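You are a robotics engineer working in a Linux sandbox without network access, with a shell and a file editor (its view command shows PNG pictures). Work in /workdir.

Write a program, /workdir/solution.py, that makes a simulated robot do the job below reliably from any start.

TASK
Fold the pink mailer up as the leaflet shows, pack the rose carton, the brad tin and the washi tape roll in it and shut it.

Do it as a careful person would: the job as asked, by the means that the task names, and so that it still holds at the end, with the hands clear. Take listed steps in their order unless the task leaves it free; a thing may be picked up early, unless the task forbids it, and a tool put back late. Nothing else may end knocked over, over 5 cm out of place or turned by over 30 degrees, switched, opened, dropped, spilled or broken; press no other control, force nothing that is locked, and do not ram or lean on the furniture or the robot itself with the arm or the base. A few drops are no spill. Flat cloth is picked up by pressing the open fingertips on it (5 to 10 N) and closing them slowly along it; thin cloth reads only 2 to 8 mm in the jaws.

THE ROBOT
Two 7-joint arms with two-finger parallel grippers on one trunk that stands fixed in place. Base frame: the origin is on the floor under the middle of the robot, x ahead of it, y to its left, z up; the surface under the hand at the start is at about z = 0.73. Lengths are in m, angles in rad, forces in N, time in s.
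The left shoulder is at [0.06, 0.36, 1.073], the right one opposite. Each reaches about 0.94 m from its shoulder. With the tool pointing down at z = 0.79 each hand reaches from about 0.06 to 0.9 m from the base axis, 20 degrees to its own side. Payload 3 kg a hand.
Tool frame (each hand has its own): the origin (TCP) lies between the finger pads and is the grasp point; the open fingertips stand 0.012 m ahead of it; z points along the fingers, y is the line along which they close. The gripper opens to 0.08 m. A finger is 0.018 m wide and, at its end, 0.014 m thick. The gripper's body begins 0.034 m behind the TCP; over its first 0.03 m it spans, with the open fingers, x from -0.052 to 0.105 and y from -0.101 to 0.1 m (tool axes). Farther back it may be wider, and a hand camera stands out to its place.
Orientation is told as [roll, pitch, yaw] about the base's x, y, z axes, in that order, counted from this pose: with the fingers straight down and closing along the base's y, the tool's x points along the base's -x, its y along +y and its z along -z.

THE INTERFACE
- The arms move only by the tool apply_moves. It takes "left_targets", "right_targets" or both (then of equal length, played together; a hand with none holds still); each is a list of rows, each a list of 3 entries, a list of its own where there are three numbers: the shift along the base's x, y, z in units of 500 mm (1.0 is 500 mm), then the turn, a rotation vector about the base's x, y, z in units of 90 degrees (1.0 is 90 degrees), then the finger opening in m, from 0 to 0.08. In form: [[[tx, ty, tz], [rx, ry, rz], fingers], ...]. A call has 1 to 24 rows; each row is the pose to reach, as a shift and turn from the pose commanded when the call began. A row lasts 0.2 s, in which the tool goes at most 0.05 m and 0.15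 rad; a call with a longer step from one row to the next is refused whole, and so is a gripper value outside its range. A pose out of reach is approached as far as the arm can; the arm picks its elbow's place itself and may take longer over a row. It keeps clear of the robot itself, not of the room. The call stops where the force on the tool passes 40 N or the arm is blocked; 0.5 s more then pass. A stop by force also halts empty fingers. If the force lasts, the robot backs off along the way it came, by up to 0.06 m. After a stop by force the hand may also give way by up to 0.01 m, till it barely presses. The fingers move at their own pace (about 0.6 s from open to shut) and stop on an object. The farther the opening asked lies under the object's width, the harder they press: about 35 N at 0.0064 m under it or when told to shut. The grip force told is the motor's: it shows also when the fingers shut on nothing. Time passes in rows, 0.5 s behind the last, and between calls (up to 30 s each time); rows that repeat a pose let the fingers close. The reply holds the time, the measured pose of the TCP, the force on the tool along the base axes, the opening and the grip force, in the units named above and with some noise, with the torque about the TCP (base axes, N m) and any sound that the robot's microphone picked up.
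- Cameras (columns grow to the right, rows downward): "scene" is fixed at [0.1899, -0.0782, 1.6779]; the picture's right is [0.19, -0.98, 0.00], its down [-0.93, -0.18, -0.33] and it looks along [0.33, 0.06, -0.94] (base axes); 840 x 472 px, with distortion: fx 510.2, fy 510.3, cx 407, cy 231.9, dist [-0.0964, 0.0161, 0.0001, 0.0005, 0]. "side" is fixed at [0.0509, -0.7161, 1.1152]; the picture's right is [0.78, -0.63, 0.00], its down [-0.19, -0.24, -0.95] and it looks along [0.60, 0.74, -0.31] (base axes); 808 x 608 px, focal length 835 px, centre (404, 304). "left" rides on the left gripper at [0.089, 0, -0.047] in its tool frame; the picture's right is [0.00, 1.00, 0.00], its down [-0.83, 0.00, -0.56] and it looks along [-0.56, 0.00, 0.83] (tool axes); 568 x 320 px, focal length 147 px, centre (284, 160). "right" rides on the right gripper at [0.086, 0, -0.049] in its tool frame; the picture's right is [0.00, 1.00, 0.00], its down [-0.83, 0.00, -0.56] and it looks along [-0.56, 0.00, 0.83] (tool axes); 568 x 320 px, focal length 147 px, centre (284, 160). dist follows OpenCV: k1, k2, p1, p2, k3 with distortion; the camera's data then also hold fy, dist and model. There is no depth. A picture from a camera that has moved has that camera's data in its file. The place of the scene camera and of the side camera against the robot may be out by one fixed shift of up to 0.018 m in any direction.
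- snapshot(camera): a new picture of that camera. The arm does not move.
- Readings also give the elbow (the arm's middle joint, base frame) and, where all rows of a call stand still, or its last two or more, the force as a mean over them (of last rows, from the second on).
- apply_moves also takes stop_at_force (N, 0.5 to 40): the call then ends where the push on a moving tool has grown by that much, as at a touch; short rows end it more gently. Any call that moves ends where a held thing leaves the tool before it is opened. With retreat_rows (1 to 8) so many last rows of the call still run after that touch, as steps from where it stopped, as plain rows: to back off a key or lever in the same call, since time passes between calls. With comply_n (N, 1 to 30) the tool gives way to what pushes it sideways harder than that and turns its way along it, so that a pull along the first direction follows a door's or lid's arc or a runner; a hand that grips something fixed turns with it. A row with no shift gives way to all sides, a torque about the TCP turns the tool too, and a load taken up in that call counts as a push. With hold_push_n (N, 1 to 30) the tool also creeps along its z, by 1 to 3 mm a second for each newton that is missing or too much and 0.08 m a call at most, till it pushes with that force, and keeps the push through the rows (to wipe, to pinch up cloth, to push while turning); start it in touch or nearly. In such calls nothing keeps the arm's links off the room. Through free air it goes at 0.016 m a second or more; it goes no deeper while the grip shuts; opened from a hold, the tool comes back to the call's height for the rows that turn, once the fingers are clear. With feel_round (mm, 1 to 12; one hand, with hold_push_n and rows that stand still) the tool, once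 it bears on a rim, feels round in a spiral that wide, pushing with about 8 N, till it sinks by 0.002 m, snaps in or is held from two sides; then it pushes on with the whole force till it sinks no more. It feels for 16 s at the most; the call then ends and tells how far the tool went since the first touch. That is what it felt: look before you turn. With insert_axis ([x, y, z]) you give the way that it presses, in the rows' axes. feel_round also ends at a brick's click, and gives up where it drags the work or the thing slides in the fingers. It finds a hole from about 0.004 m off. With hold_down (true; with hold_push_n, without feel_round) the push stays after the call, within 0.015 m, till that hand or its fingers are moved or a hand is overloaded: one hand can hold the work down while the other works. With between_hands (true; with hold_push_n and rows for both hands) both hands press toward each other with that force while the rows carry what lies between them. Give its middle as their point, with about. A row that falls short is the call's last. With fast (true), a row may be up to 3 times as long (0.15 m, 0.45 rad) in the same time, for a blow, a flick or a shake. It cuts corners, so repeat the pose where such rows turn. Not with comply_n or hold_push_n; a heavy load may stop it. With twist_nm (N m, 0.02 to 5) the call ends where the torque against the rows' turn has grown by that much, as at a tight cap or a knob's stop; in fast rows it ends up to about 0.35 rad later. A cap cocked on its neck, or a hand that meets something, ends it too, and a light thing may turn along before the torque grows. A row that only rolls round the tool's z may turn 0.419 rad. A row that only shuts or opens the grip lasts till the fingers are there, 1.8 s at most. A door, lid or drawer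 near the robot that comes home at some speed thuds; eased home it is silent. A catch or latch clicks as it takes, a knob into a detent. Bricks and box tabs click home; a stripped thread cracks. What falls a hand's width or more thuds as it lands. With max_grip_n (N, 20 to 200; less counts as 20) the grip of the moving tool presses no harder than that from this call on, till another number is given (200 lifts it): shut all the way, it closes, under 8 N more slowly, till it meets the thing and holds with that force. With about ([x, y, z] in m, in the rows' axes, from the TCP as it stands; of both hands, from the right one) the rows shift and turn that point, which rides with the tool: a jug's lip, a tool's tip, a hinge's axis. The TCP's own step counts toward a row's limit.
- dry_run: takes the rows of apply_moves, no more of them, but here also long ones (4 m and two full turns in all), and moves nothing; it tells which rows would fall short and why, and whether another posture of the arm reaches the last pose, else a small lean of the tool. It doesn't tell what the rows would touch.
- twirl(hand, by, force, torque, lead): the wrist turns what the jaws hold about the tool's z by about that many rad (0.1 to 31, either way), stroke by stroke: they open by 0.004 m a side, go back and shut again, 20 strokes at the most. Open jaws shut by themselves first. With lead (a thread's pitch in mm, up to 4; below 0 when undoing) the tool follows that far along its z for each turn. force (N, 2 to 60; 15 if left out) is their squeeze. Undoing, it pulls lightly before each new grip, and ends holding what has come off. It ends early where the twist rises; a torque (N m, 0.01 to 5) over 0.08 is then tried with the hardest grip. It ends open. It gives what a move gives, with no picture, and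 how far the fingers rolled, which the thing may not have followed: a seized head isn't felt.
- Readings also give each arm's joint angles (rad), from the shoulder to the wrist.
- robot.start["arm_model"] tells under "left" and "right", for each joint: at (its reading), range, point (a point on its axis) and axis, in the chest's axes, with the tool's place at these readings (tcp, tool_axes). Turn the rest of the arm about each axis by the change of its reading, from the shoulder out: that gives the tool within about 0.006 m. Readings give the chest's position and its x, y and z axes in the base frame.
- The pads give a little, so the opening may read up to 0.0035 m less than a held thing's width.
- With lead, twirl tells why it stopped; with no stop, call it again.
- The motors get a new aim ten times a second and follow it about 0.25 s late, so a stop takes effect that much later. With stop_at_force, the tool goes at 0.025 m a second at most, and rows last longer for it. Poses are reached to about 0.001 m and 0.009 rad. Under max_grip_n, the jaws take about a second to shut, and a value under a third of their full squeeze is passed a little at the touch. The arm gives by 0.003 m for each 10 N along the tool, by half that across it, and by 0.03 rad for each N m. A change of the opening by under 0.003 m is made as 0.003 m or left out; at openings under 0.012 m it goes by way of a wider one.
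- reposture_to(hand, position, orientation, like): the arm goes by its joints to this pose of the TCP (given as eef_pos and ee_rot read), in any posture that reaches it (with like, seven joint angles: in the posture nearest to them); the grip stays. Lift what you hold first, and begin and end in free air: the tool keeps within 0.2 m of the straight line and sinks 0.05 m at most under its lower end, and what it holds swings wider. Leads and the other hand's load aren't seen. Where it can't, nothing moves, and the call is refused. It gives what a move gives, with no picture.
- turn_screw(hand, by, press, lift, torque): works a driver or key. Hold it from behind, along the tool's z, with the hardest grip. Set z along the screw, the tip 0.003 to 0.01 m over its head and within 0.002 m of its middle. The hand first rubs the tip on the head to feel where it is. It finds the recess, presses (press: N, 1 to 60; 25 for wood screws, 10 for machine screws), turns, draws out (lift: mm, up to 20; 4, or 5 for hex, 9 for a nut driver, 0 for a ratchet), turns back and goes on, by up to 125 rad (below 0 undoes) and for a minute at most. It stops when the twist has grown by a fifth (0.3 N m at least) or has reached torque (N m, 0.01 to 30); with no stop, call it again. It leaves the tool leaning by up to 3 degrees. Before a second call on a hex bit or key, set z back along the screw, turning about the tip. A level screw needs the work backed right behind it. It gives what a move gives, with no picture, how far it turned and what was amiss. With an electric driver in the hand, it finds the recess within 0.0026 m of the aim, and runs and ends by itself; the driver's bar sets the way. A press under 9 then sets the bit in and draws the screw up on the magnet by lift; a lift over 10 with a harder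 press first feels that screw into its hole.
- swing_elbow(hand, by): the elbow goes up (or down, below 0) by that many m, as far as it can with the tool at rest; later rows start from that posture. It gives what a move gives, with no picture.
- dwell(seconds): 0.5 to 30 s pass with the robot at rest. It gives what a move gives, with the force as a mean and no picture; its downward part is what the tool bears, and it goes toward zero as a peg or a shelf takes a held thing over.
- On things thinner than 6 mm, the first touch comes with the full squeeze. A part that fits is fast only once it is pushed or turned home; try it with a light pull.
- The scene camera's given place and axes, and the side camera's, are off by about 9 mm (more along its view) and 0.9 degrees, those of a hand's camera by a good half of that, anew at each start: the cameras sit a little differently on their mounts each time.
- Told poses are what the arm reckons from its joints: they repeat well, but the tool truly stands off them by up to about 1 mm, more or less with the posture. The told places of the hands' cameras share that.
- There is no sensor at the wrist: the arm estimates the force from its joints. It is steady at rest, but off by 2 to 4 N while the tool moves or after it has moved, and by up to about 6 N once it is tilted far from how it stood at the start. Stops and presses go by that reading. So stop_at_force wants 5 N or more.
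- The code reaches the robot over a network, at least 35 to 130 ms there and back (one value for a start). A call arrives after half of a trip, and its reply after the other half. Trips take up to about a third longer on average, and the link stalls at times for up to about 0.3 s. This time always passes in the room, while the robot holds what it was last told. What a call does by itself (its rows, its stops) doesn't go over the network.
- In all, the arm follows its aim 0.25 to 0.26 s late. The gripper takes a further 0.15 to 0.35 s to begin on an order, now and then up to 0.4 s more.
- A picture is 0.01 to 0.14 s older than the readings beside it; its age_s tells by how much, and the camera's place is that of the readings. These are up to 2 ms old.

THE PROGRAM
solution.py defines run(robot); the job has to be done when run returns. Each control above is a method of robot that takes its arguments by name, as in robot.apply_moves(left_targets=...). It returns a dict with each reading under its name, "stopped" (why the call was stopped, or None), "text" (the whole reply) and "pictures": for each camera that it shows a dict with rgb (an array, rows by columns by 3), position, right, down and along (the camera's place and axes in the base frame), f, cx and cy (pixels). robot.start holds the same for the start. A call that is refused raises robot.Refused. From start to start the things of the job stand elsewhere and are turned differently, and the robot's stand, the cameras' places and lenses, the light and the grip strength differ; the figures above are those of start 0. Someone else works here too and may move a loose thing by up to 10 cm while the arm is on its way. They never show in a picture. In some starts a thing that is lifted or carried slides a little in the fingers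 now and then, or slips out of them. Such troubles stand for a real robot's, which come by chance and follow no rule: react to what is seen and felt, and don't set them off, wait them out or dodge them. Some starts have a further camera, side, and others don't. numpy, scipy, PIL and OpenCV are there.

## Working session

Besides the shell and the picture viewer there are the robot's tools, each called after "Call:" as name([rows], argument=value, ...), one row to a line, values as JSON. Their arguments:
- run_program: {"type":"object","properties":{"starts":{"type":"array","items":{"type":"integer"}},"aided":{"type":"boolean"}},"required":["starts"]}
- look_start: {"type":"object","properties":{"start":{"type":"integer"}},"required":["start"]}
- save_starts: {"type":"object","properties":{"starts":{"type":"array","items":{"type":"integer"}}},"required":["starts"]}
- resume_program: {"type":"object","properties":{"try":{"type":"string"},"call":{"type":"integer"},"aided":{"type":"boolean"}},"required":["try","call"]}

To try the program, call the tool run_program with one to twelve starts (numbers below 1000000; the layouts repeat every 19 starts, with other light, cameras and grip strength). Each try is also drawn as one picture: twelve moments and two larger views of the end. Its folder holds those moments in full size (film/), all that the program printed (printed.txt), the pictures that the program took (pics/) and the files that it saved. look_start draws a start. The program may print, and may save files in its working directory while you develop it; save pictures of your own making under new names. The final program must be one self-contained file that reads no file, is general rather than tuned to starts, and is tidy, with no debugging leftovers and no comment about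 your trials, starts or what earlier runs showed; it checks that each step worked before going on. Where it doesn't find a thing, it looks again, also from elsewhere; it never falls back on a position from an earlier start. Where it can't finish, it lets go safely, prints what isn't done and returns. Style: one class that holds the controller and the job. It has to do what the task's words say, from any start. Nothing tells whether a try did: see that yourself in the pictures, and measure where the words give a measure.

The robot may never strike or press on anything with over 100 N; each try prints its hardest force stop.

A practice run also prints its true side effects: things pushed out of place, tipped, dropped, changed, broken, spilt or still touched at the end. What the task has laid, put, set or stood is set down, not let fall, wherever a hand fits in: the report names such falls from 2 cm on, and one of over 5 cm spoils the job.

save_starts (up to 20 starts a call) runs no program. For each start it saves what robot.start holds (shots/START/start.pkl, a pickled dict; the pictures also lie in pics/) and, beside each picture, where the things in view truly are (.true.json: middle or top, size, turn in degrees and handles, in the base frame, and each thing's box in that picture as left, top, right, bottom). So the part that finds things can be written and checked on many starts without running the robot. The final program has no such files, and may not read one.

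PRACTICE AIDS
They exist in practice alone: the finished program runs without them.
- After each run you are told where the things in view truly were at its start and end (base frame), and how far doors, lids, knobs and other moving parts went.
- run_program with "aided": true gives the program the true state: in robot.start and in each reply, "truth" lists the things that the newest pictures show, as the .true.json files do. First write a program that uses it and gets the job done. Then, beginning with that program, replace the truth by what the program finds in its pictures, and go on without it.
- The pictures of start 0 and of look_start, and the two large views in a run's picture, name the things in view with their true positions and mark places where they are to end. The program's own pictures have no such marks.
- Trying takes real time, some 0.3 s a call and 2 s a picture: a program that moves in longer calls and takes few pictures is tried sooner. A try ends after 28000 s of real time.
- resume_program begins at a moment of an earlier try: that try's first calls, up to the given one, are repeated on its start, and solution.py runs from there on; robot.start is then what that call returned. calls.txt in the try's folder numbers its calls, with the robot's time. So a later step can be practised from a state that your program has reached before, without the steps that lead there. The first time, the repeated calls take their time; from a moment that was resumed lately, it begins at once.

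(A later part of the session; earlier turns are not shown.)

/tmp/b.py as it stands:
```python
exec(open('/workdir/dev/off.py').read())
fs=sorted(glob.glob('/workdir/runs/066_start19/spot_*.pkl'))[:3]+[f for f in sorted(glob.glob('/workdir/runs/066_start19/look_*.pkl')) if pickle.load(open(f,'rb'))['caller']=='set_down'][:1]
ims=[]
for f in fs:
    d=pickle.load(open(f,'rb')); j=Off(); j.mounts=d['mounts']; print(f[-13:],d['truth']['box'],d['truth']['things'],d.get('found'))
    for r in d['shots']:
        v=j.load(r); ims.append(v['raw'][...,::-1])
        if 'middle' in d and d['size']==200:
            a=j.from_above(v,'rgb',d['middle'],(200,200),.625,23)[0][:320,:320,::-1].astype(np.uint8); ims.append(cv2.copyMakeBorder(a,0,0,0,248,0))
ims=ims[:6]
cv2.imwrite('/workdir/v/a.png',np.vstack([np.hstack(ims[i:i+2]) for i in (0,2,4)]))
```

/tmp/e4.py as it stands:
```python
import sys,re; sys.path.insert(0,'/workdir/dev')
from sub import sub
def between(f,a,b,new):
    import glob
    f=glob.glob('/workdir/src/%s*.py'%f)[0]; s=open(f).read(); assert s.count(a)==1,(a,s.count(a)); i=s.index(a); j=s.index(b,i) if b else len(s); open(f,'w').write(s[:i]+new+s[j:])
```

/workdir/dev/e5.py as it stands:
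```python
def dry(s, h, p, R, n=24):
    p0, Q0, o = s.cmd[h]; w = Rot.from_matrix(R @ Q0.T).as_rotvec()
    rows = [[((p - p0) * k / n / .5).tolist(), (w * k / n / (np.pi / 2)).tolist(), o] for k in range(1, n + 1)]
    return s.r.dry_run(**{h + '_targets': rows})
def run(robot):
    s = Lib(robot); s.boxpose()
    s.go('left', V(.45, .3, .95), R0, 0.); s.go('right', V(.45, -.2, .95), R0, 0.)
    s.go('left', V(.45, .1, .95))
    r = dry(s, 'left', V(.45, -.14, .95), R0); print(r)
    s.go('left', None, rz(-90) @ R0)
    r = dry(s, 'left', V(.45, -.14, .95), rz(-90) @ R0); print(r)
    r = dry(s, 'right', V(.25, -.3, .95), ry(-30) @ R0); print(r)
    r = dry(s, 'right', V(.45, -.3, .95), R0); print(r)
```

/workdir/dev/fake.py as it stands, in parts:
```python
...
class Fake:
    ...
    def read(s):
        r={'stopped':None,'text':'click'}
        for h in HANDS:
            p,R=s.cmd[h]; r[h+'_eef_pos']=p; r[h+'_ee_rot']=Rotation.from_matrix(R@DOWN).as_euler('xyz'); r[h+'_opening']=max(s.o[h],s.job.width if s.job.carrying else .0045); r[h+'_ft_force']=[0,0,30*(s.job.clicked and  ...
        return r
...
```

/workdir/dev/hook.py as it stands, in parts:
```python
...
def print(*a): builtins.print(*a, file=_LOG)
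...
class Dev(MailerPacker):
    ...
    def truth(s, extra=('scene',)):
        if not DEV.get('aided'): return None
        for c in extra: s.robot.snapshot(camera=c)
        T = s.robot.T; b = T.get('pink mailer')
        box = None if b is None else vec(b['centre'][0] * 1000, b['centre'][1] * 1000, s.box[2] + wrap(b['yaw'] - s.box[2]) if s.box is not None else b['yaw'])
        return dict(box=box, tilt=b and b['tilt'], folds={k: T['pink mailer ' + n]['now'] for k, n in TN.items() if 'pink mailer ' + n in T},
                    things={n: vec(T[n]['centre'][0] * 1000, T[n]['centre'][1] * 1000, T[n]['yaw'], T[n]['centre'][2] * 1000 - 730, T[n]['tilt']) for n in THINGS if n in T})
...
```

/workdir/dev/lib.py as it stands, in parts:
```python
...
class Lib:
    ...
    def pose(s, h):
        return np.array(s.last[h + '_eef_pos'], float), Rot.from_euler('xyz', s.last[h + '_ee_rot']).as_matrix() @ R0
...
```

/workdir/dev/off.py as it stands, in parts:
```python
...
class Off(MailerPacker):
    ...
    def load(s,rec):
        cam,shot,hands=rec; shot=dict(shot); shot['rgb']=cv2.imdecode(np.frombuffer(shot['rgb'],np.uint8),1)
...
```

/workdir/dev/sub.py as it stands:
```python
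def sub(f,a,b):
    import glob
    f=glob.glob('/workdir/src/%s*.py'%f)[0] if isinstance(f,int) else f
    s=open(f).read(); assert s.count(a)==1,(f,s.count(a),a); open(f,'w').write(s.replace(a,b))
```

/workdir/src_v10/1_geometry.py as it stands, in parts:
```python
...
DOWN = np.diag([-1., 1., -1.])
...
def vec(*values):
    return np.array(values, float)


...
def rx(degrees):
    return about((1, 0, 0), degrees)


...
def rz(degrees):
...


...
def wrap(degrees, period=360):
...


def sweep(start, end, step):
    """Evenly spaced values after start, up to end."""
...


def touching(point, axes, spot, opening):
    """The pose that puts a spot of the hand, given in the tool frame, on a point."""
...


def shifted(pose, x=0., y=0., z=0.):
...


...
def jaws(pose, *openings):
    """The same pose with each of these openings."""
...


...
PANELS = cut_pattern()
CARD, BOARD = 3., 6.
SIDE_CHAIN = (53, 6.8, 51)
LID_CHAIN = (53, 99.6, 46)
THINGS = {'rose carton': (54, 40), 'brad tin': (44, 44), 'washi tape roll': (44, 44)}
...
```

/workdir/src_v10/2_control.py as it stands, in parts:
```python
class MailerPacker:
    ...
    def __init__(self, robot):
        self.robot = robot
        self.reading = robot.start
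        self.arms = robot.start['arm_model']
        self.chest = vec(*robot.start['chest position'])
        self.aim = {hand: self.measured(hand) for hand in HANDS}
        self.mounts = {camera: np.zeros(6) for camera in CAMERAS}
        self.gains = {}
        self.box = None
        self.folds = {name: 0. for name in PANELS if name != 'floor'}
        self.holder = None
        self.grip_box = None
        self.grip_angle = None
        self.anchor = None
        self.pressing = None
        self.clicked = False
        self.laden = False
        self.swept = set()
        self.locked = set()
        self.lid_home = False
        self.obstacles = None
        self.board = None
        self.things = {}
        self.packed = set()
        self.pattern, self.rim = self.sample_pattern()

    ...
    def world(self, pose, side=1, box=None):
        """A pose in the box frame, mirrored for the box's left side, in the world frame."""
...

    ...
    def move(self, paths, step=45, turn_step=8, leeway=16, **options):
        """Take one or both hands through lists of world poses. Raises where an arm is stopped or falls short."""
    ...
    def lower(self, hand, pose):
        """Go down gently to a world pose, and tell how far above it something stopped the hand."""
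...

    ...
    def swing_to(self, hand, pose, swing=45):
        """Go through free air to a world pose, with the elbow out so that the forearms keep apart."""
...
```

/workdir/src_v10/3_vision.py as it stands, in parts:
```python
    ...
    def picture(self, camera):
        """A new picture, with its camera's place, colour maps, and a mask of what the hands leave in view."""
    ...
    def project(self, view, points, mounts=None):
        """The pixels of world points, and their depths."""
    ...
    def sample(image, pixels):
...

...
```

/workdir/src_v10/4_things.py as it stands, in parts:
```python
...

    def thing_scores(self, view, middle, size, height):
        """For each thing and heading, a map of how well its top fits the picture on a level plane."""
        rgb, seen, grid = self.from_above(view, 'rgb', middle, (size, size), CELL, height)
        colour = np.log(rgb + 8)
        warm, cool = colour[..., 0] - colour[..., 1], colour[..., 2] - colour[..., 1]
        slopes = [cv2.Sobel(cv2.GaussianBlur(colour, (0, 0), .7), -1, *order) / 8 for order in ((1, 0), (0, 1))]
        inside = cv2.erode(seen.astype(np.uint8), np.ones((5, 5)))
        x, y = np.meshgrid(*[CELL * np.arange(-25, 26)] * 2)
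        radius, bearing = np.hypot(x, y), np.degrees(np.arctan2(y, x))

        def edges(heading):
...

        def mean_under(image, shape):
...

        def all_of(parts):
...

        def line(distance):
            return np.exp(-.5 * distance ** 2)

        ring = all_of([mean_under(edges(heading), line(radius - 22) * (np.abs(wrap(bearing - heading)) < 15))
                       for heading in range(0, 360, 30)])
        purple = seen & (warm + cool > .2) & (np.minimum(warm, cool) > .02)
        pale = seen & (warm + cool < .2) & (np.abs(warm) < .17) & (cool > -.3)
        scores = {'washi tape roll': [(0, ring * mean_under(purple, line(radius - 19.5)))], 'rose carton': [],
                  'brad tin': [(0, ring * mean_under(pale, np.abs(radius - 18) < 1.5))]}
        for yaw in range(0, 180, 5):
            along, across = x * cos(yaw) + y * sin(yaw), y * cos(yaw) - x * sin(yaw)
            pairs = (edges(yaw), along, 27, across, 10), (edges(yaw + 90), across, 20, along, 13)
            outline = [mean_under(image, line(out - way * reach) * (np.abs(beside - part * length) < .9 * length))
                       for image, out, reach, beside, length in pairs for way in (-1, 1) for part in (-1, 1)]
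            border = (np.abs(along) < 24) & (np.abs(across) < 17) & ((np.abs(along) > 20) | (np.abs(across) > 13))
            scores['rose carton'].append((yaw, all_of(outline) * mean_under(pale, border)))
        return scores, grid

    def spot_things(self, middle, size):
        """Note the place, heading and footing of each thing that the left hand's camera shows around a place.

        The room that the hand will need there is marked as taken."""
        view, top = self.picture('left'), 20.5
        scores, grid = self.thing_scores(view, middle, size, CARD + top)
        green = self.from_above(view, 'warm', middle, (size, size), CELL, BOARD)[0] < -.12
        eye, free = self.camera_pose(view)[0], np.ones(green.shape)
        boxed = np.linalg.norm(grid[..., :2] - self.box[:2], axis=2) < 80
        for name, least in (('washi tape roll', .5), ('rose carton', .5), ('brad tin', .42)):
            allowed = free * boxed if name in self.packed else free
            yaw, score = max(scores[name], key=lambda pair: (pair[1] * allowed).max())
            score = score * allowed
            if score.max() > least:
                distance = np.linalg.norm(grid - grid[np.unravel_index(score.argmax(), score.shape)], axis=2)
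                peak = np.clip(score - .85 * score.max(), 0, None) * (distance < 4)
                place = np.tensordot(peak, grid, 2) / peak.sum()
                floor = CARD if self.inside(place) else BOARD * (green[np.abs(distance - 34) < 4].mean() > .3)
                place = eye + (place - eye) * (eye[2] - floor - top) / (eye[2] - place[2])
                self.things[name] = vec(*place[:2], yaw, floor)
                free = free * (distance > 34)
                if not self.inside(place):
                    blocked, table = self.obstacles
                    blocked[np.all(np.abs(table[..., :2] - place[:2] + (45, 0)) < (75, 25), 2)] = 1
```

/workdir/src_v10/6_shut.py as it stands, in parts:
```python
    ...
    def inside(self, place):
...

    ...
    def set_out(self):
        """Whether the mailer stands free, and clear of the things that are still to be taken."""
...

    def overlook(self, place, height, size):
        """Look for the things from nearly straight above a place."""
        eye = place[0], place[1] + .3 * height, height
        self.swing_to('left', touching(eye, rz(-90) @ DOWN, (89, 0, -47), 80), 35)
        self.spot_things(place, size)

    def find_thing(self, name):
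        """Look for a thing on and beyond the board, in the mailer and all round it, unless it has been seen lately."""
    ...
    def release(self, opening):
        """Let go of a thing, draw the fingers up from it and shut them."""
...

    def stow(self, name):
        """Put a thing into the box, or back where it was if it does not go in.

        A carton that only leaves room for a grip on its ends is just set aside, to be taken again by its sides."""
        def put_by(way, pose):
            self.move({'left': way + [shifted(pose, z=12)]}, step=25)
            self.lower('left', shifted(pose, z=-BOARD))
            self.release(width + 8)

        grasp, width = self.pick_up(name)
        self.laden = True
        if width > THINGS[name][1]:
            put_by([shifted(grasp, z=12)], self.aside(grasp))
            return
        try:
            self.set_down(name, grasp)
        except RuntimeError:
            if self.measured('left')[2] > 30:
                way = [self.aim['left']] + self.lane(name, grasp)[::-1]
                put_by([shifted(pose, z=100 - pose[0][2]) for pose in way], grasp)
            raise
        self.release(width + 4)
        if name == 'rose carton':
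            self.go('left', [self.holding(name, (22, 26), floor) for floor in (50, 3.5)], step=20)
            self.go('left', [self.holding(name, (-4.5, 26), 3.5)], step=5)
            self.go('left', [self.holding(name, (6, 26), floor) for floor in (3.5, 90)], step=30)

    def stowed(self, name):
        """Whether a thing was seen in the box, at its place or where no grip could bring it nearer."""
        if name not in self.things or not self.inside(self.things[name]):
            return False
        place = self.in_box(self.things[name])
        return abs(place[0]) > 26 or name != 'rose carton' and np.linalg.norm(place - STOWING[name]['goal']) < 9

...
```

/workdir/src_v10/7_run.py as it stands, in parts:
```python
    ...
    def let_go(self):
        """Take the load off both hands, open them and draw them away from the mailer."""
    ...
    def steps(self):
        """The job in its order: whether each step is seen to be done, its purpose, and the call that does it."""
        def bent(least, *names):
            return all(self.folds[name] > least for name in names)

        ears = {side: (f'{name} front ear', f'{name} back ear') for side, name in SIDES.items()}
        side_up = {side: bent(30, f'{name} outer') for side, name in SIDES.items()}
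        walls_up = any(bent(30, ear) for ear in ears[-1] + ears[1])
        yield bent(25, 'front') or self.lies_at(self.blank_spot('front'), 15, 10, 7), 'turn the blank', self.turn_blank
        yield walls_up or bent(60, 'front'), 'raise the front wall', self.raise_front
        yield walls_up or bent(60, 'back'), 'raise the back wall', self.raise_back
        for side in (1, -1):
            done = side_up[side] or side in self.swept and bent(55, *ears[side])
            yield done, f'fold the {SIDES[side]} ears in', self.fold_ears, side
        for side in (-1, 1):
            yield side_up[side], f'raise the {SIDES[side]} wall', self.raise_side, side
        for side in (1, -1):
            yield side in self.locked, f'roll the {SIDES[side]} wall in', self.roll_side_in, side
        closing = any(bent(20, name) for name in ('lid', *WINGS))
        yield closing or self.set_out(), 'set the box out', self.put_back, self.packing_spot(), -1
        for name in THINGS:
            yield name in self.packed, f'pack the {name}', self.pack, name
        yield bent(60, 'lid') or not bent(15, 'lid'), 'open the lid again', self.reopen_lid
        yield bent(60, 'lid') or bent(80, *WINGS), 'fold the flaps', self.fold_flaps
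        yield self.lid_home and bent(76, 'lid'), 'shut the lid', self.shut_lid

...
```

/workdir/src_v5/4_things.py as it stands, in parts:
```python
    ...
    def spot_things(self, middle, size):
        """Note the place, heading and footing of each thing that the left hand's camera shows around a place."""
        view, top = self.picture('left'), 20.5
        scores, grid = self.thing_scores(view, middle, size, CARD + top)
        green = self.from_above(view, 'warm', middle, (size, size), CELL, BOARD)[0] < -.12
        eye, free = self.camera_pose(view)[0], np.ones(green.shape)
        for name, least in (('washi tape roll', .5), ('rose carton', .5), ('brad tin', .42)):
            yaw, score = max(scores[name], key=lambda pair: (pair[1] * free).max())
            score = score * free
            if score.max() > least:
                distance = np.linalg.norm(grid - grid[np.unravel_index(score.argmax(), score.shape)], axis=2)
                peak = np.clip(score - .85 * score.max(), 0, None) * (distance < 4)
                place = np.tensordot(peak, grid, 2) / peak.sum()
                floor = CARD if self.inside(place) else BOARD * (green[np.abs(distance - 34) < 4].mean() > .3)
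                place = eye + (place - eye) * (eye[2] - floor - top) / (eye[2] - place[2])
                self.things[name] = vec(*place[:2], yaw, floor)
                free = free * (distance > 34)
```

```bash
cd /workdir && cat /tmp/e4.py > /tmp/e5.py && cat >> /tmp/e5.py <<'E'
sub(1,"CARD, BOARD = 3., 6.\n","CARD, BOARD, THING = 3., 6., 20.5\n")
sub(2,"        self.packed = set()\n","        self.dropped = None\n        self.packed = set()\n")
sub(4,'''    def thing_scores(self, view, middle, size, height):
        """For each thing and heading, a map of how well its top fits the picture on a level plane."""''',
'''    def thing_scores(self, view, middle, size, height, top=THINGS['rose carton']):
        """For each thing and heading, a map of how well its top fits the picture on a level plane.

        The carton's top is the face of this size: its print is pale, and its other faces are lime green."""''')
sub(4,'''        scores = {'washi''','''        lime = seen & (cool < np.minimum(warm, -.1)) & (warm < .03)
        tint, (long, short) = lime | pale & (THING not in top), vec(*top) / 2
        scores = {'washi''')
sub(4,"along, 27, across, 10), (edges(yaw + 90), across, 20, along, 13)","along, long, across, short / 2), (edges(yaw + 90), across, short, along, long / 2)")
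sub(4,'''            border = (np.abs(along) < 24) & (np.abs(across) < 17) & ((np.abs(along) > 20) | (np.abs(across) > 13))
            scores['rose carton'].append((yaw, all_of(outline) * mean_under(pale, border)))
        return scores, grid
''','''            border = np.abs(np.minimum(long - np.abs(along), short - np.abs(across)) - 5) < 2
            scores['rose carton'].append((yaw, all_of(outline) * mean_under(tint, border)))
        return scores, grid

    def keep_room(self, place):
        """Mark the room that the hand will need at a thing as taken."""
        if not self.inside(place):
            blocked, table = self.obstacles
            blocked[np.all(np.abs(table[..., :2] - place[:2] + (45, 0)) < (75, 25), 2)] = 1
''')
sub(4,'''shows around a place.

        The room that the hand will need there is marked as taken."""
        view, top = self.picture('left'), 20.5
        scores, grid = self.thing_scores(view, middle, size, CARD + top)''','''shows around a place."""
        view = self.picture('left')
        scores, grid = self.thing_scores(view, middle, size, CARD + THING)''')
sub(4,"(eye[2] - floor - top)","(eye[2] - floor - THING)")
sub(4,'''                if not self.inside(place):
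                    blocked, table = self.obstacles
                    blocked[np.all(np.abs(table[..., :2] - place[:2] + (45, 0)) < (75, 25), 2)] = 1
''','''                self.keep_room(place)

    def spot_stance(self, middle, size):
        """The place and heading of the carton's upper face, whichever that is, and its size if it is seen at all."""
        view, fits = self.picture('left'), []
        length, width = THINGS['rose carton']
        for *top, height in ((length, width, THING), (length, THING, width), (width, THING, length)):
            scores, grid = self.thing_scores(view, middle, size, CARD + height, top)
            fits += [(score.max(), *grid[np.unravel_index(score.argmax(), score.shape)][:2], yaw, top)
                     for yaw, score in scores['rose carton']]
        score, *place, top = max(fits)
        return (vec(*place), top) if score > .5 else (middle, [])
''')
sub(6,'''    def overlook(self, place, height, size):
        """Look for the things from nearly straight above a place."""
        eye = place[0], place[1] + .3 * height, height
        self.swing_to('left', touching(eye, rz(-90) @ DOWN, (89, 0, -47), 80), 35)
        self.spot_things(place, size)
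''','''    def overlook(self, place, height, size, spot=None):
        """Look for the things from nearly straight above a place."""
        eye = place[0], place[1] + .3 * height, height
        self.swing_to('left', touching(eye, rz(-90) @ DOWN, (89, 0, -47), 80), 35)
        return (spot or self.spot_things)(place, size)
''')
sub(6,'''                put_by([shifted(pose, z=100 - pose[0][2]) for pose in way], grasp)
            raise
''','''                put_by([shifted(pose, z=100 - pose[0][2]) for pose in way], grasp)
            elif name == 'rose carton':
                self.dropped = self.aim['left'][0]
            raise
''')
sub(6,'''    def stowed(self, name):''','''    def lay_flat(self):
        """If the dropped carton stands on a narrow side, take it by its ends and tip it over with its print upward."""
        def by_ends(tilt, height, opening=0):
            return self.world((vec(0, 0, height), rx(tilt) @ rz(90) @ DOWN, opening), box=frame)

        self.dropped = self.overlook(self.dropped, 300, 400, self.spot_stance)[0]
        place, top = self.overlook(self.dropped, 200, 140, self.spot_stance)
        if THING not in top or self.inside(place):
            self.dropped = None
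            return
        self.keep_room(place)
        if not self.set_out():
            return
        frame, room = vec(*place[:2], self.box[2] + wrap(place[2] - self.box[2] + 53, 180) - 53), top[0] + 18
        self.swing_to('left', by_ends(0, 100, room), 25)
        view = self.picture('left')
        face = np.array([[(x, -THING / 2, z) for x in sweep(-15, 15, 3)] for z in sweep(12, 33, 3)])
        pixels = self.project(view, face @ rz(frame[2]).T + vec(*place[:2], 0))[0]
        plain = self.sample(view['warm'] + view['cool'], pixels).mean() < -.4
        first, last = (-35, 15) if plain else (15, -35)
        self.move({'left': [by_ends(first, 75, room)]}, step=20)
        if self.lower('left', by_ends(first, 31, room)) > 3:
            raise RuntimeError('the fingers did not get down beside the carton')
        self.move({'left': [by_ends(first, 31)] * 2}, max_grip_n=20)
        self.move({'left': [by_ends(first, 37), by_ends(last, 37)]})
        self.lower('left', by_ends(last, 26))
        self.release(room)

    def stowed(self, name):''')
sub(7,"        for name in THINGS:\n","        yield self.dropped is None, 'lay the carton flat', self.lay_flat\n        for name in THINGS:\n")
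E
python3 /tmp/e5.py; grep -n "THING\b" src/*.py | head -20; awk 'length>120' src/*.py; ls runs/080_start126/*.pkl | grep spot
```

```text
src/1_geometry.py:124:CARD, BOARD, THING = 3., 6., 20.5
src/4_things.py:35:        tint, (long, short) = lime | pale & (THING not in top), vec(*top) / 2
src/4_things.py:56:        scores, grid = self.thing_scores(view, middle, size, CARD + THING)
src/4_things.py:69:                place = eye + (place - eye) * (eye[2] - floor - THING) / (eye[2] - place[2])
src/4_things.py:78:        for *top, height in ((length, width, THING), (length, THING, width), (width, THING, length)):
src/6_shut.py:157:        if THING not in top or self.inside(place):
src/6_shut.py:166:        face = np.array([[(x, -THING / 2, z) for x in sweep(-15, 15, 3)] for z in sweep(12, 33, 3)])
runs/080_start126/spot_0373.pkl
runs/080_start126/spot_0379.pkl
runs/080_start126/spot_0409.pkl
runs/080_start126/spot_0414.pkl
runs/080_start126/spot_0419.pkl
runs/080_start126/spot_0424.pkl
runs/080_start126/spot_0444.pkl
runs/080_start126/spot_0450.pkl
runs/080_start126/spot_0474.pkl
runs/080_start126/spot_0480.pkl
runs/080_start126/spot_0504.pkl
runs/080_start126/spot_0510.pkl
runs/080_start126/spot_0534.pkl
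runs/080_start126/spot_0540.pkl
```

```bash
cd /workdir && sed -i 's/\bTHING\b/THICK/g' src/*.py && cat > dev/sp5.py <<'E'
exec(open('/workdir/dev/off.py').read())
from multiprocessing import Pool
def job(d):
    out=[]; st=pickle.load(open(sorted(glob.glob(d+'/state_*pack*.pkl'))[0],'rb'))
    for f in sorted(glob.glob(d+'/spot_*.pkl')):
        r=pickle.load(open(f,'rb')); j=Off(); j.gains=st['gains']; j.mounts=r['mounts']; j.box=r['box']; j.keep_room=lambda p:None
        s=[x for x in sorted(glob.glob(d+'/state_*.pkl')) if int(x.split('state_')[1][:4])<=r['call']][-1]
        j.packed=pickle.load(open(s,'rb'))['packed']
        v=j.load(r['shots'][0]); j.picture=lambda c:v
        j.spot_things(r['middle'],r['size'])
        a,b=r['found'].get('rose carton'),j.things.get('rose carton')
        t=r['truth']['things'].get('rose carton') if r['truth'] else None
        diff=(a is None)!=(b is None) or a is not None and (np.abs(a-b)[:2].max()>.7 or abs(wrap(a[2]-b[2],180))>5) or set(j.things)!=set(r['found'])
        p,top=j.spot_stance(r['middle'],r['size']) if v['place'][2]>150 or '126' in d else (None,[])
        if diff or THICK in top or '080_start126' in d: out.append('%s %d %s old %s new %s truth %s | stance %s %s'%(f[14:],r['size'],'DIFF' if diff else '',a,b,t,p,top))
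    return out,len(glob.glob(d+'/spot_*.pkl'))
ds=[d for d in sorted(glob.glob('/workdir/runs/07[2378]_*')+glob.glob('/workdir/runs/080_*')) if glob.glob(d+'/spot_*.pkl')]
n=0
for o,k in Pool(4).imap(job,ds):
    n+=k
    for l in o: print(l)
print(n,'pictures')
E
nproc; time python3 dev/sp5.py 2>&1 | cut -c1-250 | tail -50
```

```text
2
Still running in the background as job /tmp/bash_jobs.1000/32d79686d0b3 (pid 23418).
```

```bash
cat /tmp/bash_jobs.1000/32d79686d0b3/stdout; cat /tmp/bash_jobs.1000/32d79686d0b3/stderr
```

```text
2
080_start126/spot_0373.pkl 400  old [577.9 178.2  85.    6. ] new [577.9 178.1  85.    6. ] truth [578. 179. -94.  16.   0.] | stance [579.5 177.1  85. ] [54, 40]
080_start126/spot_0379.pkl 280  old [577.8 178.5  85.    6. ] new [577.8 178.5  85.    6. ] truth [578. 179. -94.  16.   0.] | stance [577.9 175.2  85. ] [54, 40]
080_start126/spot_0409.pkl 400  old None new None truth [473.   3.   7.  20.  90.] | stance [473.    7.6   5. ] [54, 20.5]
080_start126/spot_0414.pkl 400  old None new None truth [473.   3.   7.  20.  90.] | stance [497.  324.6] []
080_start126/spot_0419.pkl 400  old None new None truth [473.   3.   7.  20.  90.] | stance [473.3   1.5   5. ] [54, 20.5]
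080_start126/spot_0424.pkl 400  old [472.2   0.7   5.    0. ] new [472.2   0.7   5.    0. ] truth [473.   3.   7.  20.  90.] | stance [471.8   4.    5. ] [54, 20.5]
080_start126/spot_0444.pkl 400  old [472.4  12.7   0.    0. ] new [472.4  12.7   0.    0. ] truth [473.   3.   7.  20.  90.] | stance [473.   15.1   0. ] [54, 40]
080_start126/spot_0450.pkl 280  old None new None truth [473.   3.   7.  20.  90.] | stance [472.4  12.7   0.    0. ] []
080_start126/spot_0474.pkl 400  old [472.5  12.6   0.    0. ] new [472.5  12.6   0.    0. ] truth [473.   3.   7.  20.  90.] | stance [473.   15.1   0. ] [54, 40]
080_start126/spot_0480.pkl 280  old None new None truth [473.   3.   7.  20.  90.] | stance [472.5  12.6   0.    0. ] []
080_start126/spot_0504.pkl 400  old [472.1  12.9   0.    0. ] new [472.   12.9   0.    0. ] truth [473.   3.   7.  20.  90.] | stance [473.   15.1   0. ] [54, 40]
080_start126/spot_0510.pkl 280  old None new None truth [473.   3.   7.  20.  90.] | stance [472.1  12.9   0.    0. ] []
080_start126/spot_0534.pkl 400  old [472.7  12.5   0.    0. ] new [472.7  12.5   0.    0. ] truth [473.   3.   7.  20.  90.] | stance [473.   15.1   0. ] [54, 40]
080_start126/spot_0540.pkl 280  old None new None truth [473.   3.   7.  20.  90.] | stance [472.7  12.5   0.    0. ] []
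525 pictures

real	15m42.620s
user	28m50.862s
sys	0m3.647s
```

```bash
cd /workdir && cat > dev/x_stand.py <<'E'
def _work(s):
    name='rose carton'; s.set_out=lambda: True
    blank=s.box.copy(); s.box=vec(465,-600,-90)
    rng=np.random.default_rng(int(abs(blank[0]*100)))
    def tell(tag):
        s.robot.T={}; t=s.truth(('left','scene')); print(tag,'#%d'%s.robot.n,t['things'].get(name))
    for trial in range(3):
        s.things={}
        if trial: s.overlook(spot,230,200)
        s.find_thing(name); p=s.things.pop(name); end=trial==2
        yaw=-90+wrap(p[2]+90*end+90+53,180)-53; size=40 if end else 54
        frame=vec(*p[:2],yaw)
        def by(t,h,o=0,y=0): return s.world((vec(0,y,h),rx(t)@rz(90)@DOWN,o),box=frame)
        s.swing_to('left',by(22,110,size+18),25)
        s.move({'left':[by(22,p[3]+18,size+18)]},step=20)
        s.move({'left':[by(22,p[3]+18)]*2},max_grip_n=20)
        s.move({'left':[by(22,100)]},step=20)
        spot=vec(*(p[:2] if trial==0 else np.clip(blank[:2],(430,-120),(560,300))))
        frame=vec(*spot,rng.uniform(-100,-60))
        s.move({'left':[by(22,100),by(-60,100)]},step=25)
        s.lower('left',by(-60,55)); h=s.lower('left',by(-60,20))
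        s.move({'left':jaws(s.aim['left'],size+18)*4+[jaws(shifted(s.aim['left'],z=80),size+18)[0]]},step=20,max_grip_n=200)
        q,top=s.overlook(spot,200,140,s.spot_stance); tell('stood %s %s'%(q,top))
        if THICK not in top: continue
        frame=vec(*q[:2],-90+wrap(q[2]+90+53,180)-53)
        s.swing_to('left',by(0,110,size+18),25); s.move({'left':[by(0,34,size+18)]},step=20)
        s.move({'left':[by(0,34)]*2},max_grip_n=20); s.move({'left':[by(0,45)]})
        frame[2]=rng.uniform(-200,80); s.move({'left':[by(0,45)]}); s.lower('left',by(0,33)); s.release(size+18)
        tell('turned %.0f'%frame[2])
        s.dropped=vec(*spot,0)+vec(*rng.uniform(-50,50,2),0)
        for _ in range(3):
            if s.dropped is not None:
                try: s.lay_flat()
                except RuntimeError as e: print('While',e); s.let_go()
                tell('after lay_flat dropped=%s'%s.dropped)
                if s.dropped is not None: spot=s.dropped[:2]
Dev.work=_work
E
python3 dev/b.py aided extra=dev/x_stand.py && awk 'length>120' src/*.py
```

```text
(no output)
```

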